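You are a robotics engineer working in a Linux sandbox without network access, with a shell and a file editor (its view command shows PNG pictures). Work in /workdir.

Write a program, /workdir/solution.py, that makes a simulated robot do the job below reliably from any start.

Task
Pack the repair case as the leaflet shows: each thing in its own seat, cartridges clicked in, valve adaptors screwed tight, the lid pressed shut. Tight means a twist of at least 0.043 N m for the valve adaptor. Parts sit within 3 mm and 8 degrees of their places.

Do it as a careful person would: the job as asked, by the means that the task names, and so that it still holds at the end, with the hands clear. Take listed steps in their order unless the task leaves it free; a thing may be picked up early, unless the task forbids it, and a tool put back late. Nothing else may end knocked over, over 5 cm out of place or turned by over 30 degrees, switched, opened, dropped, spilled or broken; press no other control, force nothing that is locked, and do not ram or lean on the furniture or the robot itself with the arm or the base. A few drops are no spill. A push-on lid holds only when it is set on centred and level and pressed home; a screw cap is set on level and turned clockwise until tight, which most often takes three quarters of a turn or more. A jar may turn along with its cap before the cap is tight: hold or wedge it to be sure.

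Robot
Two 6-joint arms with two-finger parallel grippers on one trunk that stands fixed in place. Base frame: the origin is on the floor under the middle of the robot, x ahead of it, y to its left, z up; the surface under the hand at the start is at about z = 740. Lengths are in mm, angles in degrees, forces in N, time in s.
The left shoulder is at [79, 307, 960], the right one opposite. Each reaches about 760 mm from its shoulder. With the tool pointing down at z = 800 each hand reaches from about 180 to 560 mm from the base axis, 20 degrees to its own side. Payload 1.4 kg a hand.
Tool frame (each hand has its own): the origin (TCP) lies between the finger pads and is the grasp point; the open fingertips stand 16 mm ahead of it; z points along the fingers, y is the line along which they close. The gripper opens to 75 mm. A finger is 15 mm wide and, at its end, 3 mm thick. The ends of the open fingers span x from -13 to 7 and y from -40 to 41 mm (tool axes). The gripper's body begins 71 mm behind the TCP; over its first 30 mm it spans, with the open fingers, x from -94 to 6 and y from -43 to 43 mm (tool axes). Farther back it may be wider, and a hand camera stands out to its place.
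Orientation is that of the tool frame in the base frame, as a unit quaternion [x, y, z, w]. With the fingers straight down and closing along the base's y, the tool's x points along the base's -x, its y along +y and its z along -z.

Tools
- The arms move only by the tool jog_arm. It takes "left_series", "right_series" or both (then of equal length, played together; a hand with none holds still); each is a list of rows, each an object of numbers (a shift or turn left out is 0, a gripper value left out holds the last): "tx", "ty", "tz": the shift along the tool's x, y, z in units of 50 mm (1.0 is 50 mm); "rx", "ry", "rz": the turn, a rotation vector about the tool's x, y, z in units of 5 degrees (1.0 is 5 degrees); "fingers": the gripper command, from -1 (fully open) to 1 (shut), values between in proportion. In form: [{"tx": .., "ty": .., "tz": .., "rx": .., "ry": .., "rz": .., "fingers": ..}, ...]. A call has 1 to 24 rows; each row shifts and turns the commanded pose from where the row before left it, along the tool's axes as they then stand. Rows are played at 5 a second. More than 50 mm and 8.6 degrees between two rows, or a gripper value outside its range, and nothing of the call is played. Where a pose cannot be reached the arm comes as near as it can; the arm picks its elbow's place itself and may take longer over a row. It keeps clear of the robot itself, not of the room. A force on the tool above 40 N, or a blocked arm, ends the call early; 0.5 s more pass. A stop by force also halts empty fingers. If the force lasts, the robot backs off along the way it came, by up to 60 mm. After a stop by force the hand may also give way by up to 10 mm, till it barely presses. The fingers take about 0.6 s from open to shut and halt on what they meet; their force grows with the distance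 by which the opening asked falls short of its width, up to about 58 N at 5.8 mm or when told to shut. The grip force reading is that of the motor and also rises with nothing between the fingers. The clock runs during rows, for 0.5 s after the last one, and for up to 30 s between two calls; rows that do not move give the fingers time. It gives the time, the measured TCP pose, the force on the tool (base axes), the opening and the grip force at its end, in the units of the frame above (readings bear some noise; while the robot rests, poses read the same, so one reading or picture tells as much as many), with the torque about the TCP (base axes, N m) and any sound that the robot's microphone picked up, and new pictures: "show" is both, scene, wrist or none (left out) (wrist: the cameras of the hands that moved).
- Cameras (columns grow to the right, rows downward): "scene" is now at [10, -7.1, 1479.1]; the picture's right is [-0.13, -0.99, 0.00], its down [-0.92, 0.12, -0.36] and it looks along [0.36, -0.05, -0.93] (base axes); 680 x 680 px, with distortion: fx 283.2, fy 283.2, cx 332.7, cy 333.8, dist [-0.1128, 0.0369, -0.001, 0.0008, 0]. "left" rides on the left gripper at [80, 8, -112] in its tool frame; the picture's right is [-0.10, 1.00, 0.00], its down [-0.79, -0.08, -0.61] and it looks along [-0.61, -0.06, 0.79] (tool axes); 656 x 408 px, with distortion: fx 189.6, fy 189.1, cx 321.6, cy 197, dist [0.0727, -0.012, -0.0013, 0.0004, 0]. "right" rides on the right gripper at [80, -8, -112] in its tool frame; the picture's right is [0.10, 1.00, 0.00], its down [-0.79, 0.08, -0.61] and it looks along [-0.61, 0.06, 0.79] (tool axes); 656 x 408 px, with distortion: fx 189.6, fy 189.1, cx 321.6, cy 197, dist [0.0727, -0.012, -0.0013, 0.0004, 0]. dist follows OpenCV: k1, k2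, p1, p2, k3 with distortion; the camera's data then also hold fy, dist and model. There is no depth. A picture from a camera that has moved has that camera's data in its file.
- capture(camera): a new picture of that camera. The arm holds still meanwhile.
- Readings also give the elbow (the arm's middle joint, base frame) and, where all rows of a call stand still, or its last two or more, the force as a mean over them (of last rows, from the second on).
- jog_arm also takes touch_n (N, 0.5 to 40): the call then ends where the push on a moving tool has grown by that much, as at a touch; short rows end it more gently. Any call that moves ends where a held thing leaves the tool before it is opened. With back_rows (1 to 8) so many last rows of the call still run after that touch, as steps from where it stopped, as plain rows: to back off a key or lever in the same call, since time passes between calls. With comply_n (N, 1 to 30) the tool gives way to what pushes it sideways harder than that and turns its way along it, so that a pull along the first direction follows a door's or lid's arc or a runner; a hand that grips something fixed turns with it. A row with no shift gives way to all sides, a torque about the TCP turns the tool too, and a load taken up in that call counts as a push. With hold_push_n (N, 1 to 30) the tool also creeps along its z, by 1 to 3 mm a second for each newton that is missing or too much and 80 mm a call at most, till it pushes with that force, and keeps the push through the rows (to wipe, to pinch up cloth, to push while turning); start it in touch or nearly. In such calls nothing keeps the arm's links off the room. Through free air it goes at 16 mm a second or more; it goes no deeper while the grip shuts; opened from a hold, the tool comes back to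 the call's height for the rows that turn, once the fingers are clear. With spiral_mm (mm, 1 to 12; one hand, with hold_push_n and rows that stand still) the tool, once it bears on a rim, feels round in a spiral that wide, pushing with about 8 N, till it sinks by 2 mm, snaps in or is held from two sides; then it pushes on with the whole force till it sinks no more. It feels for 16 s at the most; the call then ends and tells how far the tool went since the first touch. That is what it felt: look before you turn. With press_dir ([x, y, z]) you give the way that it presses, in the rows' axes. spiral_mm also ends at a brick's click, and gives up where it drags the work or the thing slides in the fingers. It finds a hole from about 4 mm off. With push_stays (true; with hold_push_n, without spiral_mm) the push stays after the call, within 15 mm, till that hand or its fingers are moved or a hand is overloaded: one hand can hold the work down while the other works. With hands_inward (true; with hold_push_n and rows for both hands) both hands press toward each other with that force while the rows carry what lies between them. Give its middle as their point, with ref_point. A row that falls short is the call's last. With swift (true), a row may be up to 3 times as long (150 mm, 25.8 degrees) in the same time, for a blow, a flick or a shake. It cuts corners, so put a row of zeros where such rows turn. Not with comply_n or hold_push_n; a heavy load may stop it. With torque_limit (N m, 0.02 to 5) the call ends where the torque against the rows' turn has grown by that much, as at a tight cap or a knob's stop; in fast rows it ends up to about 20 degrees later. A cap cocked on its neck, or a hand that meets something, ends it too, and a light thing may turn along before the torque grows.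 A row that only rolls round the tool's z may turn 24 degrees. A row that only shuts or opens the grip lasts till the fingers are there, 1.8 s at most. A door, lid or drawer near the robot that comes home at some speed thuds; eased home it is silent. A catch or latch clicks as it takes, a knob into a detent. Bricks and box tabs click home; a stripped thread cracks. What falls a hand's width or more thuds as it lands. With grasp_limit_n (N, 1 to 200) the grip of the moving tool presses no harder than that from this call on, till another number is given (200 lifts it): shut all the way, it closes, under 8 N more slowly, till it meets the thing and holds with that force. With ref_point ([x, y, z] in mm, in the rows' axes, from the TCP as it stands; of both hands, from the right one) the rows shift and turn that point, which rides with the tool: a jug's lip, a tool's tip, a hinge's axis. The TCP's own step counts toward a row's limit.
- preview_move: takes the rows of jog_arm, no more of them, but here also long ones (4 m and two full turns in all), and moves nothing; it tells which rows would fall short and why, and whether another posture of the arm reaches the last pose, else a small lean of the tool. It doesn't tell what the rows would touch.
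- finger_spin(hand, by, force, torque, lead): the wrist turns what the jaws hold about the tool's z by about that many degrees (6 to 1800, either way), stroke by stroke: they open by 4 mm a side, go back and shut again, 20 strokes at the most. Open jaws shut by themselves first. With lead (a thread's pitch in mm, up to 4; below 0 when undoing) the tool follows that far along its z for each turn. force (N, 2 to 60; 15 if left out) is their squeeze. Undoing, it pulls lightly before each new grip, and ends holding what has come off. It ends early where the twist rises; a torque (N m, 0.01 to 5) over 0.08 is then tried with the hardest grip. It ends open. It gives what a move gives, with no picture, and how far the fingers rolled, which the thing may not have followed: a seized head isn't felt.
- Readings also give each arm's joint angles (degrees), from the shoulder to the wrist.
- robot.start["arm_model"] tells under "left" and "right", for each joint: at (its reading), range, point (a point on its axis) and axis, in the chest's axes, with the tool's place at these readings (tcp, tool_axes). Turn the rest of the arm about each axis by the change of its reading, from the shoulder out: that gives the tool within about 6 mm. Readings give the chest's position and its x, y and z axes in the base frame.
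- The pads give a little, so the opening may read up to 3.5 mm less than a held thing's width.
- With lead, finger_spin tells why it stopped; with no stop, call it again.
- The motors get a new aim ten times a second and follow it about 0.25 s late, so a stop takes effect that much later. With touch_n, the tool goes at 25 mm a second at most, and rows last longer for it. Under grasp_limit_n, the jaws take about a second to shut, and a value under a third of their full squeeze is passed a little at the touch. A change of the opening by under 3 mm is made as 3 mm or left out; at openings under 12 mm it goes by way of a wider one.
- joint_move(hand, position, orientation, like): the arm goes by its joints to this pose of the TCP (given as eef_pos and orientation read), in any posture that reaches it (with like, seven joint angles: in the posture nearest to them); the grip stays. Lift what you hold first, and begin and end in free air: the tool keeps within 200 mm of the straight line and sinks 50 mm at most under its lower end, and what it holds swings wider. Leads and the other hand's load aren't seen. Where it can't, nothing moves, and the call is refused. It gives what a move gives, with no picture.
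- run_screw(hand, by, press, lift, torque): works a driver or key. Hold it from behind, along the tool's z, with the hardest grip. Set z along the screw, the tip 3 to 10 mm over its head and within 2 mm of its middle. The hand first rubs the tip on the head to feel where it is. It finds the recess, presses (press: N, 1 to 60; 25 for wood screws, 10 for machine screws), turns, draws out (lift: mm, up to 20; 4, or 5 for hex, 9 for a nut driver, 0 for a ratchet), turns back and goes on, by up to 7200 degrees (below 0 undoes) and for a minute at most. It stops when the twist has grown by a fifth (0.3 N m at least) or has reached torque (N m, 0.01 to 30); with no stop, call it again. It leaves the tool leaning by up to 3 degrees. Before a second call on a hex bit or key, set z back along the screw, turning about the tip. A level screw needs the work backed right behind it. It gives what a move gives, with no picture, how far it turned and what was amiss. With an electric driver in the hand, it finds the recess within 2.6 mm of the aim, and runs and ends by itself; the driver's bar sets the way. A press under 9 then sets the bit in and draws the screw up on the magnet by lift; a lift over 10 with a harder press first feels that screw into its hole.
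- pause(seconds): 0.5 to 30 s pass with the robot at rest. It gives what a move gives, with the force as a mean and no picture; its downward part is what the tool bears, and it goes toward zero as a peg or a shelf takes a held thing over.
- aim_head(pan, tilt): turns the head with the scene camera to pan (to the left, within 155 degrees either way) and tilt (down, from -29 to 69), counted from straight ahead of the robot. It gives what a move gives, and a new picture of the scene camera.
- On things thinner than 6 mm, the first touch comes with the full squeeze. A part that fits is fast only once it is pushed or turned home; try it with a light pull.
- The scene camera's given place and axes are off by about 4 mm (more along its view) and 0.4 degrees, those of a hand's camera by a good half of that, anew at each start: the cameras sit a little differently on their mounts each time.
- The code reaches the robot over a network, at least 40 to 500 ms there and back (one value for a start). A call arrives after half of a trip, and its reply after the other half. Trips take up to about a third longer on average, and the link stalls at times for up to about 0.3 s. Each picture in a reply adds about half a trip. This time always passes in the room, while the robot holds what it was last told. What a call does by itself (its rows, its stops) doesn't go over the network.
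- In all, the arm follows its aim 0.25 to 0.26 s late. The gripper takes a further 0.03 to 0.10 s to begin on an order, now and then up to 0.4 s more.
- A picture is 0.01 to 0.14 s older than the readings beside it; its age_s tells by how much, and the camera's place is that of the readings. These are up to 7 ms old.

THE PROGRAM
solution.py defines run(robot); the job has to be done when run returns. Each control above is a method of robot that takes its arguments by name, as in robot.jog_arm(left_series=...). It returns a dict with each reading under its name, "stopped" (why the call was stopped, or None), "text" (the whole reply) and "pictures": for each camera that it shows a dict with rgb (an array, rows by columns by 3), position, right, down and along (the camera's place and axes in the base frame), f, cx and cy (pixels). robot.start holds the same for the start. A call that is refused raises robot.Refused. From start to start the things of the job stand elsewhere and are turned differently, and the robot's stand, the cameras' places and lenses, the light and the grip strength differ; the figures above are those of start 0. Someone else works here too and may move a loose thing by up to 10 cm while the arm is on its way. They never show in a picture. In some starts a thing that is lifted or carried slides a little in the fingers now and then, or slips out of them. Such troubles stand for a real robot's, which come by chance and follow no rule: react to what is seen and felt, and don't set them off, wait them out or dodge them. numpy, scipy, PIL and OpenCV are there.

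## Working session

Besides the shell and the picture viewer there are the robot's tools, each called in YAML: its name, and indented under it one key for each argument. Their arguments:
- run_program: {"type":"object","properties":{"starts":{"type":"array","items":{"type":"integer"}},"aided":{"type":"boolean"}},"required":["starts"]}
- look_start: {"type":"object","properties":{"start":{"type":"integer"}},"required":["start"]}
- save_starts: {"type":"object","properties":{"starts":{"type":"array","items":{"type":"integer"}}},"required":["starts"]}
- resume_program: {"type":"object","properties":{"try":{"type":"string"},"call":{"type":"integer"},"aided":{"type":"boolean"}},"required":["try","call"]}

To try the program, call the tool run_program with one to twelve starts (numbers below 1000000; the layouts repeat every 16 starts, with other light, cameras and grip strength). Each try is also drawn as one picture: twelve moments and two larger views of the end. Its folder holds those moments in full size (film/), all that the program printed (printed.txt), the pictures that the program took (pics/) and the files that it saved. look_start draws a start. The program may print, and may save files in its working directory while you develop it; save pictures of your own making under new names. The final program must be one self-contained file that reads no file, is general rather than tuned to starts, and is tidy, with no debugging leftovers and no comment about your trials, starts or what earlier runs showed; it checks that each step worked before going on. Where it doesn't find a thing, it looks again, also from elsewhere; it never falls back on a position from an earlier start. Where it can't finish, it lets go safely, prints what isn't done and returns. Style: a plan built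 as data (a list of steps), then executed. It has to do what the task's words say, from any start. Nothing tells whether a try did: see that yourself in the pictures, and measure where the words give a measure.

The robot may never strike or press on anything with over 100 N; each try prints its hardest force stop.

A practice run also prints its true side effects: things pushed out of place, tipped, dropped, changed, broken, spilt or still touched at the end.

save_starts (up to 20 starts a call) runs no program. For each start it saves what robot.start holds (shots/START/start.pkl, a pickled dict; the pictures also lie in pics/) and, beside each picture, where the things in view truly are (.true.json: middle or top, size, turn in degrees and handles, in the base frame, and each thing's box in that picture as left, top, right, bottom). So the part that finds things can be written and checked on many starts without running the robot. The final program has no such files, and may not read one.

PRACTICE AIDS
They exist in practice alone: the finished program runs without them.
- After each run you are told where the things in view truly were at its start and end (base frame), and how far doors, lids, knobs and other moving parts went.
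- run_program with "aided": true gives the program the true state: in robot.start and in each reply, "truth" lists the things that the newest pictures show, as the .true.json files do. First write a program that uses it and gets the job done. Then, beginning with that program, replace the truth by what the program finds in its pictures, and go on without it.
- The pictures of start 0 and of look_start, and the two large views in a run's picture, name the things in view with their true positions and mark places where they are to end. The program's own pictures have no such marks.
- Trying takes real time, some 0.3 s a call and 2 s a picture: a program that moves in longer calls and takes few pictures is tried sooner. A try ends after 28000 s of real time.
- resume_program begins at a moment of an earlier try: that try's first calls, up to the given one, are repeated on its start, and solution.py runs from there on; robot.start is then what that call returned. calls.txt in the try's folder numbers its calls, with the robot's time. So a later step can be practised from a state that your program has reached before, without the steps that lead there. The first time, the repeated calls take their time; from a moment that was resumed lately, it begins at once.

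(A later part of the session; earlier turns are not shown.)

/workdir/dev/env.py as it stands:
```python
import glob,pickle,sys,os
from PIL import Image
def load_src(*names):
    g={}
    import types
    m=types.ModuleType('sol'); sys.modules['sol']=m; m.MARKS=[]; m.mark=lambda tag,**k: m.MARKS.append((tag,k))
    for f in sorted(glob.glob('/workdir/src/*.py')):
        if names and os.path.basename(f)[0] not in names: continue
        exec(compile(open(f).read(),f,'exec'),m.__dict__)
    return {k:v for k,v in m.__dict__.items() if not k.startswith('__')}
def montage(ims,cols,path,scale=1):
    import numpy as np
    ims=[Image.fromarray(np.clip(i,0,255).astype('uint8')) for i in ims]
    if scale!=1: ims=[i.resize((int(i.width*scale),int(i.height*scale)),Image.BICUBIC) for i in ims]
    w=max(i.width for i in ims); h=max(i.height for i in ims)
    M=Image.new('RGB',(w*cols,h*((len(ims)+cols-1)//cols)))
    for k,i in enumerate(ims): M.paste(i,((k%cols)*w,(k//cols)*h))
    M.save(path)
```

```bash
cd /workdir; cat src/i_room.py src/j_calibrate.py src/k_grasp.py src/l_bench.py
```

```text
# ---------------------------------------------------------------- room to move

MAP_CORNER, MAP_SHAPE = np.array([-100, -1000]), (2000, 1200)
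DECK = box((-100, 150), (-432, 432), (BENCH_Z, 895), BLACK, 40)
CAMERA_BOX = box((-15, 15), (-22, 22), (-23, 1), BLACK, 10).moved(shift(80, 0, -112) @ turn_y(-37.6))


def spots_on(mesh, spacing):
    """Points that cover a mesh about evenly."""
    points = np.concatenate([mesh.corners(), mesh.quads.mean(1), ((mesh.quads + np.roll(mesh.quads, 1, 1)) / 2).reshape(-1, 3)])
    return points[np.unique(np.rint(points / spacing), axis=0, return_index=True)[1]]


BODY_SPOTS = spots_on(joined([box((-94, 8), (-48, 48), (-101, -69), BLACK, 12), box((-86, -2), (-60, 60), (-190, -101), BLACK, 12),
                              CAMERA_BOX]), 20)
FINGER_SPOTS = np.vstack([spots_on(FINGER.only(FINGER.quads[..., 2].min(1) > 0), 2.5), spots_on(FINGER, 10)]) + [0, 0, 1]


def finger_spots(opening):
    one = carry(shift(y=np.asarray(opening) / 2), FINGER_SPOTS)
    return np.concatenate([one, one * [1, -1, 1]], -2)


def lowest(frame, points):
    """How high the lowest of some points is over the bench."""
    return carry(frame, points)[..., 2].min(-1) - BENCH_Z


class Terrain:
    """How high things stand over the bench, widened by a small and by a large margin."""

    def __init__(self, fixtures, meshes):
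        heights = fixtures.copy()
        for mesh in meshes:
            stamp(heights, mesh, MAP_CORNER, base=BENCH_Z)
        self.tight, self.loose = (cv2.dilate(heights, np.ones((size, size), np.uint8)) for size in (3, 25))

    def room(self, points, tight=False):
        """The least height of each set of points over what is under them."""
        columns, rows = np.moveaxis(np.clip(points[..., :2] - MAP_CORNER + 0.5, 0, np.array(MAP_SHAPE[::-1]) - 1).astype(int), -1, 0)
        return (points[..., 2] - BENCH_Z - (self.tight if tight else self.loose)[rows, columns]).min(-1)


def paced(side, corners, pace):
    """Joint angles through the given ones, spaced for about `pace` mm a row."""
    tools = tool_pose(side, corners)
    lengths = np.maximum(norm(np.diff(tools[:, :3, 3], axis=0)), 4 * np.abs(np.diff(corners, axis=0)).max(1)) + 1e-6
    marks = np.concatenate([[0], np.cumsum(lengths)])
    shares = np.linspace(0, 1, 4 + math.ceil(marks[-1] / pace))[1:]
    eased = shares - np.sin(2 * np.pi * shares) / (2 * np.pi) * min(0.7, 0.2 + 4 / len(shares))
    return np.column_stack([np.interp(eased * marks[-1], marks, angles) for angles in corners.T])


def route(arm, goal, spots, terrain, margin=22.0):
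    """Joint angles up, across and down to a tool pose, as low as is safe, or None."""
    start = arm.tool
    for level in np.arange(min(start[2, 3], goal[2, 3]), 1120, 12):
        rise, fall = (shift(z=np.linspace(0, max(level - end[2, 3], 0), 8)) @ end for end in (start, goal))
        across = arm.tool_at(np.linspace(arm.solve(rise[-1]), arm.solve(fall[-1]), 48))
        across[:, 2, 3] = np.linspace(rise[-1, 2, 3], fall[-1, 2, 3], 48)
        joints = np.clip(arm.solve(np.concatenate([rise, across, fall[::-1]])), JOINT_RANGE[0] + 2, JOINT_RANGE[1] - 2)
        if terrain.room(carry(arm.tool_at(joints[7:-7]), spots)).min() > margin:
            return joints
    return None


def parking(side):
    return shift(170, -520 * SIGNS[side], 1010) @ turn_z(-50 * SIGNS[side]) @ DOWN


# ---------------------------------------------------------------- where the hands truly are

def find_mount(arm):
    """Correct the place of the hand's camera by where it sees the open fingers."""
    picture = arm.look(with_fingers=True)
    picture.hidden[238:] = True
    found = match(picture, painter(fingers_mesh(arm.opening), flat=True), inverse(arm.mount),
                  [4, 4, 4, 0.01, 0.01, 0.01], (2.5, 1.5, 1.0, 0.7))
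    return inverse(found.view) if found.score > 0.6 else None


def viewpoints(arm, target, terrain, count):
    """Tool poses that look at a point from postures as unlike as can be."""
    yaw, tilt, roll, aside, distance = np.array(list(itertools.product(
        range(-135, 136, 15), (-25, -10, 5, 20, 35), (-25, 0, 25), (-22, 0, 22), (240, 300, 380)))).T
    turns = turn_z(yaw) @ turn_y(-tilt) @ turn_x(roll) @ DOWN
    eyes = turns @ arm.mount @ turn_x(10) @ turn_y(aside) @ shift(z=distance)
    tools = pose(target - eyes[:, :3, 3]) @ turns
    joints = arm.solve(tools)
    fit = (joint_room(joints) > 8) & (-eyes[:, 2, 2] > 0.6) & (tools[:, 0, 3] > 260) & (tools[:, 2, 3] < 1020)
    fit[fit] = terrain.room(carry(tools[fit], np.vstack([BODY_SPOTS, finger_spots(FULL_OPENING)]))) > 50
    if not fit.any():
        return []
    tools, joints, cost = tools[fit], joints[fit], (np.abs(aside) + np.abs(roll) + np.abs(distance - 300) / 4)[fit]
    chosen = [np.argmin(cost + np.abs(joints[:, 5]) / 2)]
    while len(chosen) < count:
        apart = norm((joints[:, None] - joints[chosen]) * [1, 1, 1, 1, 1.3, 0.5]).min(1)
        chosen.append(np.argmax(apart - 0.3 * cost))
    return list(tools[chosen])


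def fit_play(arm, sightings):
    """The play of the joints, from views of one thing at nearly one posture, reached from either side."""
    def misses(play):
        places = np.array([arm.tool_at(angles - way * play / 2) @ arm.mount @ view for angles, way, view in sightings])
        apart = to_six(inverse(places[:-1]) @ places[1:]) / [0.15, 0.15, 0.15, 0.04, 0.04, 0.04]
        return np.append(apart, (play - USUAL_PLAY) / (0.8 * USUAL_PLAY + 0.001))

    return np.clip(least_squares(misses, USUAL_PLAY, loss="soft_l1").x, 0, 0.8) * (USUAL_PLAY > 0)


def fit_arms(arms, sightings, mounts, case):
    """Give the arms the offsets, chest and camera mounts that agree best with their views of the case.

    Returns the case's pose.
    """
    def apply(values):
        chest = shift(z=960) @ from_six(values[3:9]) @ shift(z=-960)
        for arm, own in zip(arms, values[9:].reshape(2, 12)):
            arm.chest, arm.frame, arm.offsets, arm.mount = chest, chest, own[:6], mounts[arm] @ from_six(own[6:])
        return case @ shift(values[0], values[1]) @ turn_z(values[2])

    def misses(scaled):
        place = apply(scaled * spread)
        seen = np.array([arm.tool_at(angles + arm.offsets) @ arm.mount @ view for arm, angles, view in sightings])
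        return np.concatenate([(to_six(inverse(place) @ seen) / [1.4, 1.4, 1.0, 0.25, 0.25, 0.3]).ravel(), scaled])

    spread = np.array([4, 4, 0.7] + [3, 3, 3, 1, 1, 1.5] + 2 * ([2.0] * 6 + [0.3, 0.3, 1.0, 0.25, 0.25, 0.25]))
    return apply(least_squares(misses, np.zeros(len(spread)), loss="soft_l1", f_scale=2.5).x * spread)


# ---------------------------------------------------------------- choosing grasps

PINCH = np.array([-1.0, 0.0, 7.5])
TILT_STEP = 7.5
RELAY_COST = 6.0
HOVER = 42.0


def grasps_of(kind):
    """Tool poses in a thing's frame, in rows of growing tilt, and what each costs."""
    steps = 18 if kind.topples else 7
    along, side = np.array(kind.holds).T[..., None]
    tilt = TILT_STEP * np.arange(-steps, steps + 1)
    grasps = shift(along) @ turn_z(side) @ turn_y(-tilt) @ DOWN @ pose(-PINCH)
    tips = carry(grasps, FINGER_SPOTS)[..., 2].min(-1)
    height = np.where(np.abs(tilt) < 55, kind.tips - tips, kind.tips + 5)
    return shift(z=height) @ grasps, np.abs(along) / 12 + 2 * (side == 90) + 0 * tilt


def grounded(tools, opening, ledge):
    """Tool poses raised or lowered till the fingertips touch the bench, or a ledge over it."""
    return shift(z=ledge - lowest(tools, finger_spots(opening))) @ tools


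def rated(arm, tools, opening, terrain, leeway=0.0):
    """How awkward tool poses are for an arm, for rough and for fine work: infinite where it does not get there or meets something.

    A stretched arm trembles.
    """
    cost = np.full((2, *tools.shape[:-2]), np.inf)
    fit = (tools[..., 2, 2] < -0.6) & (np.abs(tools[..., 2, 1]) < 0.2)
    slack = np.minimum(*(joint_room(arm.solve(shift(z=z) @ tools[fit])) for z in (0, HOVER))) + leeway
    fit[fit], slack = slack > 3.5, slack[slack > 3.5]
    body, elbow = terrain.room(carry(tools[fit], BODY_SPOTS)) + leeway, arm.solve(tools[fit])[:, 2]
    opening = np.broadcast_to(opening, fit.shape)[fit]
    snug, wide = (terrain.room(carry(tools[fit], finger_spots(opening + more)), tight=True) + 0.5 for more in (0, 8))
    rough = lean_of(tools[fit] @ DOWN) / 12 + 16 / slack + 25 / np.maximum(body, 2) + 1.5 * (wide < 0) - np.minimum(snug, 0)
    rough = np.where((body > 2) & (snug > -1.5 - 3 * leeway), rough + (np.maximum(52 - elbow, 0) / 12) ** 2, np.inf)
    cost[:, fit] = rough, rough + (np.maximum(62 - elbow, 0) / 6) ** 2
    return cost


def seat_costs(arm, kind, place, grasps, terrain, leeway=0.0):
    """How awkward it is to hold a thing in its seat, for each of its spins."""
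    tools = place @ turn_z(np.reshape(kind.spins, (-1,) + (1,) * (grasps.ndim - 2))) @ grasps
    lean = lean_of(tools @ DOWN)
    cost = rated(arm, tools, kind.width_for(grasps) + 5, terrain, leeway)[1] + (lean / 14) ** 2
    return np.where((kind.name == "valve adaptor") & (lean > 1 + 2 * leeway), np.inf, cost)


@dataclass
class Move:
    """Where an arm takes a thing and, unless it goes straight to its seat, where the tool sets it down and how it then rests."""
    cost: float
    arm: Arm
    take: np.ndarray
    leave: np.ndarray = None
    rest: np.ndarray = None


def plan_move(arms, thing, place, terrain, spots, shunned=()):
    """The next move on the cheapest way of a thing to a place, by way of free spots on the bench if need be."""
    kind = thing.kind
    grasps, grasp_cost = grasps_of(kind)
    spins, widths = turn_z(np.reshape(kind.spins, (-1, 1, 1))), kind.width_for(grasps)

    def table(arm, rest):
        tools = grounded(rest @ spins @ grasps, kind.width, kind.ledge)
        cost = rated(arm, tools, widths + 12, terrain) + grasp_cost
        for other, tool in shunned:
            apart = to_six(inverse(tool) @ tools.reshape(-1, 4, 4)).reshape(*cost.shape[1:], 6)
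            cost += 7 * (other is arm) * (norm(apart[..., :3]) < 30) * (norm(apart[..., 3:]) < 25)
        return cost.min(1), cost.argmin(1)

    def tables(rest):
        return map(np.array, zip(*(table(arm, rest) for arm in arms)))

    seating = np.array([seat_costs(arm, kind, place, grasps, terrain).min(0) for arm in arms])
    onward = np.stack([np.full_like(seating, np.inf), seating], 1)
    taking, take_spins = tables(thing.pose)
    rests = [shift(*spot, BENCH_Z) @ turn_z(yaw) @ rest for spot in spots for way, rest in enumerate(kind.rests())
             for yaw in range(0, 360 // (2 if len(kind.spins) == 2 else 1), 30 if way or kind.spins != ROUND else 360)]
    if rests and (taking + onward).min() > seating.min() + RELAY_COST + 3:
        costs, rest_spins = map(np.array, zip(*map(tables, rests)))
        leans = np.arange(-2, 3) if kind.name == "valve adaptor" else np.arange(-1, 2) if kind.topples else np.arange(1)
        tilts = np.clip(np.arange(costs.shape[-1])[:, None] + leans, 0, costs.shape[-1] - 1)
        detour = np.array([norm(rest[:2, 3] - thing.pose[:2, 3]) + norm(rest[:2, 3] - place[:2, 3]) for rest in rests]) / 400
        leaving = costs[:, :, 0][..., tilts] + 0.8 * np.abs(leans) + RELAY_COST + detour[:, None, None, None, None]
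        for _ in range(3):
            by_way = leaving + (costs + onward).min((1, 2, 3, 4))[:, None, None, None, None]
            onward[:, 0] = by_way.min((0, 4))
    total = taking + onward
    if np.isinf(total.min()):
        return None
    which, direct, hold, tilt = best = np.unravel_index(total.argmin(), total.shape)
    move = Move(total[best], arms[which], thing.pose @ spins[take_spins[best], 0, 0] @ grasps[hold, tilt])
    if not direct:
        rest, lean = np.unravel_index(by_way[:, which, hold, tilt].argmin(), (len(rests), len(leans)))
        tilt, move.rest = tilts[tilt, lean], rests[rest]
        move.leave = move.rest @ spins[rest_spins[rest, which, 0, hold, tilt], 0, 0] @ grasps[hold, tilt]
    return move


# ---------------------------------------------------------------- what is on the bench

FIXTURE_SLOPE = 1.8


class Bench:
    """The case, the things and the fixtures, as they were last seen."""

    def __init__(self):
        self.case, self.things = None, []
        self.fixtures = np.zeros(MAP_SHAPE, np.uint8)
        self.firm, self.beyond = np.zeros(MAP_SHAPE, bool), False
        stamp(self.fixtures, DECK, MAP_CORNER, base=BENCH_Z)
        for side in SIGNS:
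            cv2.circle(self.fixtures, (arm_base(side)[:2] - MAP_CORNER).astype(int).tolist(), 112, 255, -1)

    def survey(self, picture):
        """Learn from the head's picture where the case is, where the bench ends, and what tall things stand on it."""
        self.case = find_case(picture)
        if self.case is None:
            raise Trouble("the case does not show")
        search = Search(picture, [CASE_SHELL.moved(self.case)])
        outline = cv2.convexHull(np.argwhere(search.top)[:, ::-1].astype(np.int32))
        within = cv2.fillConvexPoly(np.zeros(search.top.shape, np.uint8), outline, 1)
        intruding = (cv2.erode(within, disc(8)) > 0) & search.bulky
        heights = FIXTURE_SLOPE * COARSE * cv2.distanceTransform(search.bulky.astype(np.uint8), cv2.DIST_L2, 3)
        heights = np.minimum(heights, 255).astype(np.uint8) * grown(intruding.astype(np.uint8), 6)
        self.fixtures = np.maximum(self.fixtures, cv2.resize(heights, MAP_SHAPE[::-1]))
        self.firm = cv2.resize(search.top.astype(np.uint8), MAP_SHAPE[::-1]) > 0
        self.beyond = grown(np.uint8(search.top), 16) == 0

    def loose(self, kind=None):
        return [thing for thing in self.things if thing.seat is None and kind in (None, thing.kind)]

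    def missing(self):
        return [kind for kind in KINDS.values() for _ in kind.seats[sum(thing.kind is kind for thing in self.things):]]

    def search(self, picture, known=()):
        return Search(picture, [CASE_SHELL.moved(self.case), *(thing.mesh for thing in known)], self.beyond)

    def update(self, picture):
        """Find the loose things anew in the head's picture. Those at the rim of what it shows stay as they were known."""
        search = self.search(picture)
        plain = cv2.erode(search.top.astype(np.uint8), disc(4))
        unseen = [thing for thing in self.loose() if not sample(plain, [(thing.centre[:2] - MAP_CORNER) / COARSE]).any()]
        self.things = [thing for thing in self.things if thing.seat is not None]
        self.things += [find.thing for find in search.things(self.missing())]
        self.adopt([Find(thing, thing.kind.mesh) for thing in unseen])

    def adopt(self, finds):
        """Take up the likeliest finds of things that are missing."""
        for find in sorted(finds, key=lambda find: -find.likeness):
            if find.thing.kind in self.missing() and all(norm(other.centre - find.thing.centre) > 20 for other in self.things):
                self.things.append(find.thing)

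    def move_case(self, case):
        for thing in self.things:
            if thing.seat is not None:
                thing.pose = case @ inverse(self.case) @ thing.pose
        self.case = case

    def meshes(self, *but):
        return [thing.mesh for thing in self.things if thing not in but]

    def terrain(self, *but):
        case = [] if self.case is None else [CASE_MESH.moved(self.case)]
        return Terrain(self.fixtures, case + [thing.bulk for thing in self.things if thing not in but])

    def free_spots(self, thing, terrain, toward, count=10):
        """Places with room to set a thing down, well within reach and spread out."""
        spots = np.mgrid[250:540:20, -560:561:20].reshape(2, -1).T
        radius = thing.kind.size.max() / 2 + 24
        blocked = ((terrain.tight > 0) | ~self.firm).astype(np.uint8)
        columns, rows = (spots - MAP_CORNER).T
        room = cv2.distanceTransform(1 - blocked, cv2.DIST_L2, 3)[rows, columns]
        reach = np.array([norm(spots - arm_base(side)[:2]) for side in SIGNS])
        cost = (norm(spots - thing.pose[:2, 3]) + norm(spots - toward[:2])) / 4 + np.abs(reach - 380).min(0) / 3
        cost = np.where(room > radius, cost - 2 * np.minimum(room - radius, 30), np.inf)
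        chosen = []
        while len(chosen) < count:
            shared = np.where(reach.max(0) < 470, cost, np.inf)
            best = (shared if len(chosen) % 2 and np.isfinite(shared).any() else cost).argmin()
            if np.isinf(cost[best]):
                break
            chosen.append(spots[best])
            cost[norm(spots - spots[best]) < 70] = np.inf
        return chosen
```

```bash
cd /workdir; cat src/m_hands.py; cat dev/ysetup.py dev/y7.py dev/wrap.py
```

```text
# ---------------------------------------------------------------- taking and placing

FINE = (1.6, 1.0, 0.7)
LOOKOUTS = [(x, y) for x, ys in ((200, (120, 400, -400, -120)), (420, (-150, -450, 450, 150))) for y in ys]
SEARCH = [(0, 0), (0, 0), (0.9, 0), (-0.9, 0), (0, 0.9), (0, -0.9), (1.8, 0), (-1.8, 0)]


def meeting_point(sightings, height, height_spread, size):
    """The point that agrees best with some lines of sight, each from an eye to a measured point, and with a height."""
    normal = np.diag([0, 0, height_spread ** -2])
    pull = normal @ [0, 0, height]
    for (eye, point), spread in zip(sightings[::-1], (0.4, 1.0)):
        along = np.outer(point - eye, point - eye) / norm(point - eye) ** 2
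        weight = (np.eye(3) - along) / spread ** 2 + along / (220 / size) ** 2
        normal, pull = normal + weight, pull + weight @ point
    return np.linalg.solve(normal, pull)


@dataclass
class Load:
    """A thing in the fingers: the tool's pose in its frame, and where and how the hand's camera last measured it."""
    thing: Thing
    grasp: np.ndarray
    opening: float
    measured_at: np.ndarray = None
    imprint: Imprint = None

    @property
    def foot(self):
        return inverse(self.grasp)[:3, 3]

    def pose(self, tool):
        return tool @ inverse(self.grasp)


class Hands:
    """Moves of the two arms over the bench."""

    def __init__(self, robot):
        self.robot, self.bench = robot, Bench()
        self.arms = [Arm(robot, side) for side in SIGNS]

    def travel(self, arm, goal, pace=28.0):
        """Go up, across and down to a tool pose, with the other arm out of the way."""
        for other in self.arms:
            if other is not arm and not other.parked and not np.allclose(goal, parking(arm.side)):
                self.park(other)
        if not arm.in_step:
            arm.glide(shift(z=np.clip(BENCH_Z + 110 - arm.tool[2, 3], 0, 45)) @ arm.tool)
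            arm.regain_step()
        arm.parked = False
        arm.recall_frame(goal[:3, 3])
        spots, load = [BODY_SPOTS, finger_spots(arm.opening)[::4]], arm.load
        if load:
            spots.append(carry(inverse(load.grasp), spots_on(load.thing.kind.bulk, 8)))
        joints = route(arm, goal, np.vstack(spots), self.bench.terrain(load and load.thing))
        if joints is None:
            raise Trouble("there is no free way for the arm")
        self.check(arm, arm.follow(paced(arm.side, joints, pace)))

    def check(self, arm, played=True):
        if arm.load and arm.opening < 0.6 * arm.load.opening:
            raise Trouble(f"the {arm.load.thing.kind.name} has left the fingers")
        if not played:
            raise Trouble("the arm was stopped")

    def park(self, arm):
        if not arm.parked:
            self.travel(arm, parking(arm.side), 40)
            arm.parked = True

    def head_picture(self):
        """The bench from the head, with both arms out of the way."""
        for arm in self.arms:
            self.park(arm)
        picture = Picture(self.robot.aim_head(pan=0, tilt=60)["pictures"]["scene"])
        return picture.without([part.moved(arm.tool) for arm in self.arms for part in (PALM, fingers_mesh(arm.opening))], 7)

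    def seek(self, kinds):
        """Look for things with the hands' cameras, first along the near edge where the head does not see."""
        bench, finds = self.bench, []
        for place in LOOKOUTS:
            arm, wanted = self.arms[int(place[1] < 0)], [kind for kind in bench.missing() if kind in kinds]
            for tool in viewpoints(arm, np.array([*place, BENCH_Z]), bench.terrain(), 1) if wanted else []:
                arm.open_to(0)
                self.travel(arm, tool, 40)
                finds += bench.search(arm.look(), bench.things).things(wanted, place, 220)
                mark("seek", side=arm.side, camera=arm.tool @ arm.mount, tool=arm.tool, finds=[(find.thing.kind.name, round(find.likeness, 2), find.thing.centre.round().tolist()) for find in finds])
                bench.adopt([find for find in finds if find.likeness > 0.88])
        bench.adopt(finds)

    def calibrate(self):
        """Look at the empty case from many postures, to learn how the arms and their cameras truly stand."""
        def view_of_case(arm):
            picture = arm.look()
            start = slide(picture, paint_case, picture.view_of(bench.case), 3, 45)
            return match(picture, paint_case, start, [30, 30, 30, 5, 5, 5], (4, 3, 2, *FINE))

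        bench, sightings, mounts, first = self.bench, [], {arm: arm.mount for arm in self.arms}, self.bench.case
        for arm in self.arms:
            for number, tool in enumerate(viewpoints(arm, bench.case[:3, 3], bench.terrain(), 6)):
                self.travel(arm, tool, 40)
                if number == 0:
                    mounts[arm] = arm.mount = find_mount(arm)
                    posture, sways = arm.joints, []
                    for way in (1, -1, 1):
                        arm.follow(posture - np.outer([1, 2, 2, 2, 1, 0], way * (USUAL_PLAY > 0)))
                        view = view_of_case(arm).view
                        sways.append((arm.readings + arm.offsets, way, view))
                    arm.play = fit_play(arm, sways)
                    arm.slack = -arm.play / 2
                    mark("play", play=arm.play * 10, sways=sways)
                found = view_of_case(arm)
                if found.score > 0.5:
                    sightings.append((arm, arm.joints - arm.offsets, found.view))
                    bench.case = fit_arms(self.arms, sightings, mounts, first)

    def sight_case(self, arm):
        """Measure the case in a hand's picture; it also shows how high and level the hand truly is."""
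        bench, picture = self.bench, arm.look()
        if arm.load:
            arm.load.thing.pose = arm.load.pose(arm.tool)
        clear = picture.without(bench.meshes(), 3)
        focus = shift(*np.clip(carry(inverse(bench.case), arm.tool[:3, 3])[:2], np.negative(CASE_HALF), CASE_HALF))
        view = picture.view_of(bench.case)
        found = match(clear, paint_case, view, [8, 8, 6, 1.5, 1.5, 3], (3.0, *FINE))
        for reach in (30, 80):
            if found.score < 0.6:
                found = match(clear, paint_case, slide(clear, paint_case, view, 4, reach), [30, 30, 10, 3, 3, 10], (6, 4, 3, 2, *FINE))
        mark("case", score=found.score, change=to_six(inverse(focus) @ inverse(view) @ found.view @ focus))
        if found.score < 0.6:
            raise Trouble("the case is not where it was")
        seen = picture.camera @ found.view
        level = shift(*(seen @ focus)[:2, 3], BENCH_Z) @ turn_z(yaw_of(seen)) @ inverse(focus)
        arm.correct(level @ inverse(seen))
        picture.camera = arm.tool @ arm.mount
        bench.move_case(level)
        return picture

    def backdrop(self, picture, thing):
        """What the picture would show of the case without a thing."""
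        image = picture.rgb.copy()
        drawing = paint_case(picture, picture.view_of(self.bench.case), 2)
        if drawing is not None:
            inside = drawing.cover > 0.5
            image[drawing.window][inside] = cv2.GaussianBlur(drawing.colour, (0, 0), 0.4)[inside]
            image[drawing.window][~inside] = BENCH_COLOUR
        return image

    def sight_load(self, arm, slipped=False):
        """Measure, over the bare bench, how the held thing sits in the fingers."""
        load, whole = arm.load, arm.look()
        kind, picture = load.thing.kind, whole.without(self.bench.meshes(load.thing), 0)
        guess, across = load.pose(arm.tool), turn_z(yaw_of(arm.tool, 1) - 90)[:3, :3]
        turning = 0.01 if kind.spins == ROUND else 0.5
        found, score = measured(picture, kind.mesh, guess, [2, 0.7, 3 if slipped else 0.6, 0.7, 2.5, turning], FINE, across)
        if slipped or score < 0.55:
            wide = measured(picture, kind.mesh, guess, [5, 1, 5, 2, 20, turning], (3, 2.2, *FINE), across, 12)
            found, score = wide if wide[1] > score + 0.06 else (found, score)
        mark("load", side=arm.side, kind=kind.name, guess=guess, found=found, score=score, camera=picture.camera, tool=arm.tool)
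        if score < 0.3 and not slipped:
            found = guess
        elif score < 0.3:
            raise Trouble(f"the {kind.name} does not show in the fingers")
        load.thing.pose, load.grasp, load.measured_at = found, inverse(found) @ arm.tool, arm.tool
        load.imprint = Imprint(whole, load.thing.mesh)

    def sight_thing(self, arm, thing, widely):
        """The line of sight to a thing on the bench, whose pose is brought up to date. Widely, it may lie any way nearby."""
        def fit(guess):
            spread = [15, 15, 8, 0.05, 0.05, 0.01 if guess.round else 12]
            return measured(picture, kind.mesh, guess.pose, spread, (2.5, *FINE), reach=40 if widely and guess is thing else 8)

        kind, picture, guesses = thing.kind, arm.look().without(self.bench.meshes(thing), 0), [thing]
        if widely:
            guesses += [find.thing for find in self.bench.search(picture).things([kind], thing.centre, 90)]
            guesses += [guess.turned(180) for guess in guesses if not guess.round and len(kind.spins) != 2]
        fits = list(map(fit, guesses))
        found, score = max(fits, key=lambda each: each[1] - norm((carry(each[0], kind.centre) - thing.centre)[:2]) / 400)
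        mark("thing", side=arm.side, kind=kind.name, guess=thing.pose, found=found, score=score, camera=picture.camera, tool=arm.tool, scores=[round(f[1], 2) for f in fits])
        if score < 0.45:
            raise Trouble(f"the {kind.name} is not where it was")
        sighting = picture.camera[:3, 3], carry(found, kind.centre)
        height = BENCH_Z + carry(kind.rests()[int(lean_of(found) > 45)], kind.centre)[2]
        centre = meeting_point([sighting], height, 2.5, kind.span)
        thing.pose = shift(*(centre - sighting[1])[:2], height - sighting[1][2]) @ found
        return sighting

    def take(self, arm, thing, tool, finely):
        """Look at a thing, feel for the bench beside it, and close the fingers on it: finely at the height that its seat
        asks for, else down at the bench. Tells whether it was where it was thought."""
        kind, grasp, before = thing.kind, inverse(thing.pose) @ tool, thing.pose
        terrain, width, low = self.bench.terrain(thing), float(kind.width_for(grasp)), grounded(tool, kind.width, kind.ledge)
        opening = next((width + more for more in (30, 22, 16) if terrain.room(carry(low, finger_spots(width + more + 8)), True) > -1),
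                       width + 12)
        arm.open_to(opening)
        self.travel(arm, shift(z=HOVER) @ low)
        sightings = [self.sight_thing(arm, thing, True)]
        spin = min(turn_z(np.array(kind.spins)), key=lambda spin: norm(to_six(inverse(before) @ thing.pose @ spin)[3:]))
        thing.pose = thing.pose @ spin
        change = to_six(inverse(before) @ thing.pose)
        if norm(change[:3]) > 25 or norm(change[3:]) > 12:
            return False
        self.check(arm, arm.glide(arm.raised(grounded(thing.pose @ grasp, opening, kind.ledge), 11), 5))
        if not arm.touch_down(PINCH, arm.tip_height - kind.ledge):
            raise Trouble("the fingers did not find the bench")
        rise = np.array([0, 0, kind.ledge - arm.tip_height])
        arm.correct(pose(rise))
        sightings = [(eye + rise, point + rise) for eye, point in sightings]
        thing.pose = pose(meeting_point(sightings, thing.centre[2], 0.4, kind.span) - thing.centre) @ thing.pose
        mark("touch", rise=rise[2], side=arm.side, elbow=arm.joints[2], lean=lean_of(arm.tool @ DOWN), finely=finely)
        sightings.append(self.sight_thing(arm, thing, False))
        centre = meeting_point(sightings, thing.centre[2], 0.4, kind.span)
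        arm.correct(shift(z=thing.centre[2] - centre[2]))
        thing.pose = shift(*(centre - thing.centre)[:2]) @ thing.pose
        tool = thing.pose @ grasp if finely else grounded(thing.pose @ grasp, opening, kind.ledge)
        if finely:
            arm.trim(PINCH, carry(tool, PINCH), yaw_of(tool, 1), aside=0.7, high=1.3)
            if kind.ribbed:
                width = 8.0
                arm.open_to(12.5)
                arm.touch_down(PINCH, 2.5)
        elif norm((carry(arm.tool, PINCH) - carry(tool, PINCH))[:2]) > 2.5:
            arm.sink(PINCH, -10)
            arm.trim(PINCH, carry(tool, PINCH), yaw_of(tool, 1), aside=1.5)
            arm.touch_down(PINCH, arm.tip_height - kind.ledge)
        arm.shut(kind.grip)
        self.hold(arm, thing, width)
        if finely:
            self.sight_load(arm)
        return True

    def hold(self, arm, thing, width):
        """Note that the fingers have drawn a thing to their middle and squared it, and lift it."""
        kind, heading, pinch = thing.kind, yaw_of(arm.tool, 1), carry(arm.tool, PINCH)
        mark("shut", opening=arm.opening, off=(inverse(thing.pose) @ arm.tool @ pose(PINCH))[:2, 3], tips=arm.tip_height)
        if not 0.4 * width < arm.opening < width + 3:
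            arm.open_to(kind.width + 20)
            raise Trouble(f"the fingers missed the {kind.name}")
        if kind.spins != ROUND or lean_of(thing.pose) > 45:
            heading -= wrapped(heading - yaw_of(thing.pose, 1), 90)
        squaring = cv2.Rodrigues(np.cross(turn_z(heading)[:3, 0], arm.tool[:3, 1]))[0]
        squared = pose(pinch, squaring) @ pose(-pinch) @ thing.pose
        aside = carry(inverse(arm.tool) @ squared, kind.centre)[1]
        arm.load, thing.seat = Load(thing, inverse(squared) @ arm.tool @ shift(y=aside), arm.opening), None
        above = shift(z=32) @ arm.tool
        self.check(arm, arm.sink(PINCH, -9) and arm.glide(above))

    def let_go(self, arm, more=8.0):
        thing = arm.load.thing
        thing.pose = arm.load.pose(arm.tool)
        arm.open_to(arm.opening + more)
        arm.load = None
        arm.glide(shift(z=HOVER) @ arm.tool, 2.5)
        return thing

    def set_down(self, arm, tool, rest):
        """Stand the held thing on the bench, from a tool pose that leaves it resting as given."""
        load, thing = arm.load, arm.load.thing
        held = np.vstack([carry(inverse(load.grasp), thing.kind.outline), finger_spots(arm.opening)])
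        tool = shift(z=-lowest(tool, held)) @ tool
        self.travel(arm, arm.raised(tool, 18))
        arm.touch_down(load.foot, lowest(arm.tool, held))
        self.check(arm)
        arm.correct(shift(z=-lowest(arm.tool, held)))
        self.let_go(arm, 18)
        lying = lean_of(rest) > 45
        turn = 0.0 if thing.kind.spins == ROUND and not lying else wrapped(yaw_of(thing.pose, 2 * lying) - yaw_of(rest, 2 * lying))
        centre = carry(rest, thing.kind.centre)
        thing.pose = shift(*thing.centre[:2]) @ turn_z(turn) @ shift(*-centre[:2]) @ rest

    def gap(self, arm, mouth):
        """How high the held thing's lowest point is over a pose in the case."""
        return carry(inverse(self.bench.case @ mouth) @ arm.load.pose(arm.tool), arm.load.thing.kind.outline)[:, 2].min()

    def still_held(self, arm, picture):
        load = arm.load
        mark("held", side=arm.side, kind=load.thing.kind.name, found=load.pose(arm.tool), camera=picture.camera, case=self.bench.case,
             likeness=load.imprint.likeness(picture))
        return load.imprint.fits(picture)

    def line_up(self, arm, mouth, offset):
        """Bring the held thing to where the shoulder alone takes it into the mouth of its seat. Tells whether it has stayed in the fingers as it was."""
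        load, kind = arm.load, arm.load.thing.kind
        for _ in range(10):
            if not self.still_held(arm, self.sight_case(arm)):
                return False
            target = self.bench.case @ mouth
            goal = target[:3, 3] + turn_z(yaw_of(arm.tool))[:3, :2] @ offset
            heading = None if kind.spins == ROUND else yaw_of(target @ load.grasp, 1)
            change = arm.change_to(load.foot, goal, heading)
            landing = inverse(target) @ load.pose(arm.tool_at(arm.joints + change))
            uneven = np.abs(landing[2, :2]) @ kind.size[:2]
            rough = not 1.5 < self.gap(arm, mouth) < 20 or np.abs(change[3:5]).max() > 2.5 or uneven > max(2.5, kind.size[0] / 45) or lean_of(landing) > 3
            mark("over", gap=self.gap(arm, mouth), change=change * [1, 1, 1, 4.2, 2.9, 1], lean=lean_of(landing), rough=rough)
            if rough:
                self.check(arm, arm.glide(arm.raised(target @ load.grasp, 10), 2.5))
            if arm.trim(load.foot, goal, heading) < 0.9 and not rough:
                return True
        raise Trouble(f"the {kind.name} cannot be brought over its seat")

    def insert(self, arm, seat):
        """Bring the held thing over its seat by the hand's camera and lower it in. Returns its place in the case."""
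        bench, load, kind = self.bench, arm.load, arm.load.thing.kind
        mouth = None
        for offset in SEARCH:
            if mouth is None:
                cost = seat_costs(arm, kind, bench.case @ seat, load.grasp, bench.terrain(load.thing), leeway=2.5)
                if np.isinf(cost).all():
                    raise Trouble(f"the {kind.name} cannot get to its seat as it is held")
                mouth = seat @ turn_z(kind.spins[cost.argmin()]) @ shift(z=kind.rim)
                self.travel(arm, arm.raised(bench.case @ mouth @ load.grasp, 15))
            if self.line_up(arm, mouth, offset):
                entry = min(kind.rim, 4.5)
                self.check(arm, arm.sink(load.foot, self.gap(arm, mouth) + entry, kind.rim - entry + 1, firmly=True))
                picture = self.sight_case(arm)
                gap = self.gap(arm, mouth)
                mark("sunk", elbow=arm.joints[2], lean=lean_of(arm.tool @ DOWN), gap=gap, off=to_six(inverse(bench.case @ mouth) @ load.pose(arm.tool)))
                unmoved = self.still_held(arm, picture)
                if unmoved and gap < -0.6 * kind.rim:
                    return mouth @ shift(z=-kind.rim)
                if unmoved and abs(gap) < 2.5:
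                    ray = load.thing.centre - picture.camera[:3, 3]
                    load.grasp = inverse(pose(-gap * ray / ray[2]) @ load.pose(arm.tool)) @ arm.tool
                arm.sink(load.foot, min(gap, 0) - 11)
                if unmoved:
                    continue
            self.travel(arm, load.measured_at)
            self.sight_load(arm, slipped=True)
            mouth = None
        raise Trouble(f"the {kind.name} does not go into its seat")


np.set_printoptions(linewidth=200,suppress=True,precision=1)
def setup(robot):
    H=Hands(robot); B=H.bench; P=H.head_picture(); B.survey(P); B.update(P)
    H.calibrate(); mark('begin',kind='seek',missing=[k.name for k in B.missing()]); H.seek(B.missing())
    mark('things',missing=[k.name for k in B.missing()],case=B.case)
    return H
def fetch(H,k,seat):
    B=H.bench
    for it in range(6):
        t=min(B.loose(k),key=lambda t:t.pose[0,3]) if it==0 else t
        ter=B.terrain(t); m=plan_move(H.arms,t,B.case@seat,ter,B.free_spots(t,ter,(B.case@seat)[:3,3]))
        if m is None: raise Trouble('no plan')
        mark('plan',cost=m.cost,side=m.arm.side,direct=m.leave is None,tilt=lean_of(m.take@DOWN))
        if not H.take(m.arm,t,m.take,m.leave is None): continue
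        if m.leave is None: return m.arm,t
        H.set_down(m.arm,m.leave,m.rest)
    raise Trouble('too many moves')
def heard(txt): return [l for l in txt.split('\n') if 'heard' in l]
def bail(H,e):
    print(e); mark('trouble',why=str(e))
    for a in H.arms:
        if a.load:
            try:
                if a.load.measured_at is None: raise Trouble('')
                H.set_down(a,a.load.measured_at,a.load.thing.kind.rests()[0])
            except Trouble:
                if a.load: H.let_go(a)

def run(robot):
    H=setup(robot); B=H.bench; k=KINDS['valve adaptor']
    for n,seat in enumerate(k.seats):
        mark('begin',kind=k.name)
        try:
            a,t=fetch(H,k,seat); load=a.load
            cost=seat_costs(a,k,B.case@seat,load.grasp,B.terrain(t),leeway=2.5); mouth=seat@turn_z(k.spins[cost.argmin()])@shift(z=k.rim)
            H.travel(a,a.raised(B.case@mouth@load.grasp,15))
            for off in SEARCH[:4]:
                H.line_up(a,mouth,off); a.sink(load.foot,H.gap(a,mouth)+4.5,k.rim-3.5,firmly=True); P=H.sight_case(a); g=H.gap(a,mouth)
                mark('sunk',gap=g,joints=a.joints,off=to_six(inverse(B.case@mouth)@load.pose(a.tool))); H.still_held(a,P)
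                if g<-2: break
                a.sink(load.foot,min(g,0)-11)
            a.load=None; t.seat=mouth@shift(z=-k.rim); t.pose=B.case@t.seat
            for rep in range(3):
                kw=dict(by=[180,720,360][rep],force=(15,8)[n],lead=1.0,**({'torque':0.06} if n==0 else {}))
                r=a.call('finger_spin',hand=a.side,**kw); a.lose_step(); print(n,kw,round(r['time_s']),r['stopped'],[l for l in r['text'].split('\n') if not l.startswith(('left_','right_','chest','head','time'))])
                P=H.sight_case(a); mark('spun',side=a.side,kind=k.name,camera=P.camera,tool=a.tool,case=B.case,found=t.pose,score=1,off=to_six(inverse(B.case@mouth)@load.pose(a.tool)),opening=a.opening)
            a.glide(shift(z=30)@a.tool,2.5); P=H.sight_case(a); mark('done',side=a.side,camera=P.camera,tool=a.tool,case=B.case,kind=k.name,found=t.pose,guess=t.pose,score=1)
        except Trouble as e: bail(H,e)
    k=KINDS['lid']; mark('begin',kind='lid')
    try:
        t=B.loose(k)[0]; a=H.arms[1]; a.open_to(75)
        for tool in viewpoints(a,t.centre,B.terrain(),5):
            H.travel(a,tool,40); P=a.look(); mark('lidview',side=a.side,kind='lid',camera=P.camera,tool=a.tool,found=t.pose,score=1)
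        seat=k.seats[0]; a,t=fetch(H,k,seat); load=a.load
        cost=seat_costs(a,k,B.case@seat,load.grasp,B.terrain(t),leeway=2.5); mouth=seat@turn_z(k.spins[cost.argmin()])@shift(z=k.rim)
        H.travel(a,a.raised(B.case@mouth@load.grasp,15))
        for off in SEARCH[:4]:
            H.line_up(a,mouth,off); a.sink(load.foot,H.gap(a,mouth)+4.5,k.rim-3.5,firmly=True); P=H.sight_case(a); g=H.gap(a,mouth)
            mark('sunk',gap=g,joints=a.joints,off=to_six(inverse(B.case@mouth)@load.pose(a.tool)),text=heard(a.reply['text'])); H.still_held(a,P)
            txt=''
            for F in (6,14,22,30,37):
                txt=a.press(PINCH,[0,0,-F]); mark('press',F=F,off=to_six(inverse(B.case@mouth)@load.pose(a.tool)),text=heard(txt))
                if heard(txt): break
            P=H.sight_case(a); mark('pressed',off=to_six(inverse(B.case@mouth)@load.pose(a.tool)))
            if heard(txt): break
            a.sink(load.foot,min(g,0)-11)
        H.let_go(a); P=a.look(); mark('done',side=a.side,camera=P.camera,tool=a.tool,case=B.case,kind=k.name,found=B.case@seat,guess=t.pose,score=1)
    except Trouble as e: bail(H,e)
    H.head_picture()


# ================= dev wrapper
import pickle as _pk, time as _tm, traceback as _tb
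class _Log:
    def __init__(s,r): s._r=r; s.start=r.start; s.Refused=r.Refused; s.log=[('start',{},r.start)]; s.tag=''
    def __getattr__(s,name):
        def f(**k):
            try: out=getattr(s._r,name)(**k)
            except s.Refused as e: s.log.append((name,k,str(e))); raise
            s.log.append((name,k,out)); return out
        return f
NOTES=[]
def mark(tag,**k): NOTES.append((tag,len(_ROBOT.log)-1,k))
_run=run
def run(robot):
    global _ROBOT
    _ROBOT=_Log(robot); t=_tm.time()
    try: _run(_ROBOT)
    except Exception: print(_tb.format_exc()[-1500:])
    finally:
        _pk.dump(_ROBOT.log,open('log.pkl','wb')); _pk.dump(NOTES,open('notes.pkl','wb')); print('real',round(_tm.time()-t),'cpu',round(_tm.process_time()))
```

```bash
cd /workdir/dev; cat show.py jl.py; python3 show.py ../runs/018_start10 adaptor | cut -c1-200 | head -40
```

```text
from env import *
import numpy as np
np.set_printoptions(linewidth=220,suppress=True,precision=1)
globals().update(load_src('a'))
def f(b): return ' '.join(f'{x:.1f}'.replace('0.','.') if abs(x)<1 else f'{x:.1f}' if abs(x)<20 else f'{x:.0f}' for x in np.ravel(b))
def lines(d):
    for t,i,k in pickle.load(open(d+'/notes.pkl','rb')):
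        if t in('find','lidview','seek','play') and '-f' not in sys.argv: continue
        if t in('load','thing'): e=k['found']@inverse(k['guess']); c=k['guess'][:3,3]; s=f"{t}{i} {k['score']:.2f} [{f(np.r_[carry(e,c)-c,to_six(e)[3:]])}]"
        elif t=='done': s=f'done{i}'
        elif t=='held': L=k['likeness']; s=f"held{i} {L[7]:.2f}"+(f"/{L.max():.2f}@{L.argmax()-7}" if L.argmax()!=7 else '')
        elif t=='case':
            if k['score']>.7 and '-v' not in sys.argv: continue
            s=f"case{i} {k['score']:.2f} [{f(k['change'])}]"
        else: s=f"{t}{i} "+' '.join((f'{a}={b}' if isinstance(b,(str,list)) else a*bool(b) if isinstance(b,(bool,np.bool_)) else f'{a}={f(b)}') for a,b in k.items() if not(isinstance(b,np.ndarray) and b.ndim>1) and a!='sways')
        yield t,' '.join(s.split())
if __name__=='__main__':
    W=[w for w in sys.argv[2:] if w[0]!='-']; on=not W
    for t,s in lines(sys.argv[1]):
        if t=='begin': on=not W or any(w in s for w in W)
        if on: print(('\n' if t=='begin' else '')+s,end=' | ')
    print()
# joint log: per call, aims (relative to previous reading) and achieved change
from env import *
import numpy as np
globals().update(load_src())
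np.set_printoptions(linewidth=220,suppress=True,precision=2)
def jlog(log,side):
    r0=log[0][2]; q=read_joints(side,r0); aim=tool_pose(side,q); out=[]
    for i,(name,k,r) in enumerate(log[1:],1):
        if not isinstance(r,dict) or side+'_eef_pos' not in r: continue
        q1=read_joints(side,r); A=[]
        if name=='joint_move' and k['hand']==side: aim=pose(k['position'],Rotation.from_quat(k['orientation']).as_matrix())
        for row in k.get(side+'_series',[]) if name=='jog_arm' else []:
            aim=aim@from_six(np.array([row.get(n,0) for n in('tx','ty','tz','rx','ry','rz')])*[50,50,50,5,5,5]); A.append(joints_for(side,aim))
        if A: out.append((i,q,np.array(A),q1,r))
        q=q1
    return out
def g(v): return ' '.join(f'{x:5.2f}' for x in v)
if __name__=='__main__':
    log=pickle.load(open(sys.argv[1]+'/log.pkl','rb')); a,b=int(sys.argv[2]),int(sys.argv[3])
    for side in SIGNS:
        for i,q,A,q1,r in jlog(log,side):
            if a<=i<=b:
                D=A-q; pk=D[np.abs(D).argmax(0),range(6)]
                print(i,side[0],len(A),'pk',g(pk),'|end',g(D[-1]),'|got',g(q1-q),'| z %.1f'%r[side+'_eef_pos'][2], ('q '+str(q.round(0)) if i==a else ''))

begin62 kind=valve adaptor | plan62 cost=22 side=right tilt=30 | thing67 0.79 [-6.7 -2.6 -7.5 -.0 -.0 -1.2] | touch70 rise=-4.0 side=right elbow=106 lean=31 | thing71 0.72 [-1.1 1.6 -9.9 -.0 -.0 .2] |
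begin95 kind=valve adaptor | plan95 cost=29 side=right tilt=23 | thing98 0.75 [-8.2 -3.9 -16.7 -.0 .0 -.4] | touch102 rise=4.6 side=right elbow=125 lean=26 | thing103 0.74 [.8 1.7 -16.2 .0 -.0 .9] | s
```

```bash
cd /workdir/dev; python3 show.py ../runs/018_start10 adaptor | fold -w 200; python3 jl.py ../runs/018_start10 82 104 | cut -c1-190
```

```text
begin62 kind=valve adaptor | plan62 cost=22 side=right tilt=30 | thing67 0.79 [-6.7 -2.6 -7.5 -.0 -.0 -1.2] | touch70 rise=-4.0 side=right elbow=106 lean=31 | thing71 0.72 [-1.1 1.6 -9.9 -.0 -.0 .2] |
 shut77 opening=13.9 off=-2.1 -2.4 tips=-.1 | plan84 cost=1.6 side=right direct tilt=.0 | thing87 0.78 [2.0 .4 -3.0 .0 .0 .0] | touch90 rise=-17.6 side=right elbow=127 lean=.7 finely | thing91 0.81 [8
.5 3.1 -18.5 .0 -.0 .0] | shut94 opening=.0 off=.4 -.5 tips=3.1 | trouble95 why=the fingers missed the valve adaptor | 
begin95 kind=valve adaptor | plan95 cost=29 side=right tilt=23 | thing98 0.75 [-8.2 -3.9 -16.7 -.0 .0 -.4] | touch102 rise=4.6 side=right elbow=125 lean=26 | thing103 0.74 [.8 1.7 -16.2 .0 -.0 .9] | s
hut109 opening=.0 off=-3.6 .5 tips=1.4 | trouble110 why=the fingers missed the valve adaptor | 
82 r 1 pk  0.00 -0.00  0.00  0.00 -0.00 -0.00 |end  0.00 -0.00  0.00  0.00 -0.00 -0.00 |got  0.02 -0.03 -0.01  0.00  0.00 -0.00 | z 755.9 q [ 31.  23. 144.  13. 135.  90.]
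83 r 1 pk -0.02  0.03  0.01 -0.00 -0.00  0.00 |end -0.02  0.03  0.01 -0.00 -0.00  0.00 |got  0.10  0.02 -0.16 -0.58  0.09  0.10 | z 756.3 
84 r 20 pk -0.82 -11.28 -2.91 12.48 -0.09 -1.04 |end -0.21 -10.12 -1.81 11.82 -0.09 -0.16 |got -0.23 -9.81 -2.13 11.57  0.00 -0.49 | z 798.7 
85 r 1 pk  0.02 -0.30  0.32  0.25 -0.10  0.34 |end  0.02 -0.30  0.32  0.25 -0.10  0.34 |got  0.00  0.01  0.02  0.01 -0.01  0.10 | z 798.6 
86 r 21 pk -22.48  7.61 -17.77 13.01 -46.52 -97.64 |end -21.95  6.71 -15.95  9.89 -45.47 -96.75 |got -21.89  7.23 -16.52 10.17 -45.70 -96.60 | z 800.1 
87 r 1 pk -0.07 -0.52  0.58 -0.27  0.23 -0.15 |end -0.07 -0.52  0.58 -0.27  0.23 -0.15 |got  0.00  0.00  0.00  0.00  0.00  0.00 | z 800.1 
88 r 10 pk -0.58  4.96  3.69 -10.68  1.12 -1.05 |end  0.05  4.14  2.74 -9.85  0.25 -0.12 |got  0.09  3.32  2.31 -7.44  0.32 -0.10 | z 775.7 
89 r 7 pk -0.04  7.00  0.44 -2.41 -0.06 -0.02 |end -0.04  5.14  0.44 -2.41 -0.06 -0.02 |got  0.30  1.58 -1.82  2.25  0.39  0.00 | z 774.7 
90 r 1 pk  0.00 -0.00 -0.00  0.00 -0.00  0.00 |end  0.00 -0.00 -0.00  0.00 -0.00  0.00 |got -0.08 -0.21 -0.11  0.30  0.10  0.00 | z 776.1 
91 r 1 pk  0.08  0.21  0.11 -0.30 -0.10 -0.00 |end  0.08  0.21  0.11 -0.30 -0.10 -0.00 |got  0.00 -0.01 -0.00  0.01  0.00  0.00 | z 776.2 
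92 r 2 pk  0.08  0.22  0.11  5.54  2.46 -0.00 |end  0.08  0.22  0.11  3.00  0.49 -0.00 |got  0.08 -0.03  0.01  3.03  0.61 -0.00 | z 779.1 
93 r 2 pk  0.00  0.25  0.09  1.61 -0.12  0.00 |end  0.00  0.25  0.09  0.25 -0.12  0.00 |got  0.00 -0.01 -0.01  0.20 -0.00  0.00 | z 779.4 
94 r 4 pk  0.00  0.26  0.11  0.05 -0.12  0.00 |end  0.00  0.26  0.11  0.05 -0.12  0.00 |got -0.00  0.01  0.00 -0.01 -0.00 -0.00 | z 779.3 
95 r 1 pk  0.00  0.25  0.10  0.06 -0.12  0.00 |end  0.00  0.25  0.10  0.06 -0.12  0.00 |got  0.00  0.00  0.00  0.00  0.00  0.00 | z 779.3 
96 r 1 pk  0.00  0.25  0.10  0.06 -0.12  0.00 |end  0.00  0.25  0.10  0.06 -0.12  0.00 |got -0.00  0.07 -0.06  0.05  0.00  0.00 | z 779.3 
97 r 12 pk  2.96 -7.64 -5.66 22.26  8.89 -18.81 |end  2.38  0.77 -4.10 20.22  8.12 -17.87 |got  2.51  1.05 -3.92 20.03  7.50 -17.00 | z 816.0 
98 r 1 pk -0.12 -0.28 -0.18  0.19  0.62 -0.87 |end -0.12 -0.28 -0.18  0.19  0.62 -0.87 |got -0.06 -0.01 -0.02 -0.01 -0.02 -0.09 | z 816.0 
99 r 9 pk -1.56  2.52  5.15 -11.09  1.54 -2.03 |end -1.01  1.70  4.14 -10.00  0.79 -1.11 |got -1.01  1.88  4.19 -10.28  0.71 -1.00 | z 786.1 
100 r 7 pk -0.00  6.07 -0.06  0.28  0.07 -0.11 |end -0.00  4.52 -0.06  0.28  0.07 -0.11 |got  0.10  5.19  0.02  0.02 -0.11  0.00 | z 770.4 
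101 r 7 pk -0.10  5.18 -0.08  0.26  0.18 -0.11 |end -0.10  3.68 -0.08  0.26  0.18 -0.11 |got -0.05  1.71 -1.33  1.99  0.24 -0.01 | z 770.5 
102 r 1 pk  0.00 -0.00 -0.00  0.00 -0.00  0.00 |end  0.00 -0.00 -0.00  0.00 -0.00  0.00 |got  0.11 -0.12 -0.02  0.09  0.06  0.01 | z 770.9 
103 r 1 pk -0.11  0.12  0.02 -0.09 -0.06 -0.01 |end -0.11  0.12  0.02 -0.09 -0.06 -0.01 |got  0.00 -0.01 -0.00  0.01  0.00  0.00 | z 771.0 
104 r 7 pk -0.11 -5.12  0.02 -0.10 -0.06 -0.01 |end -0.11 -3.76  0.02 -0.10 -0.06 -0.01 |got  0.05 -3.67 -0.04  0.03 -0.00  0.00 | z 782.0 
```

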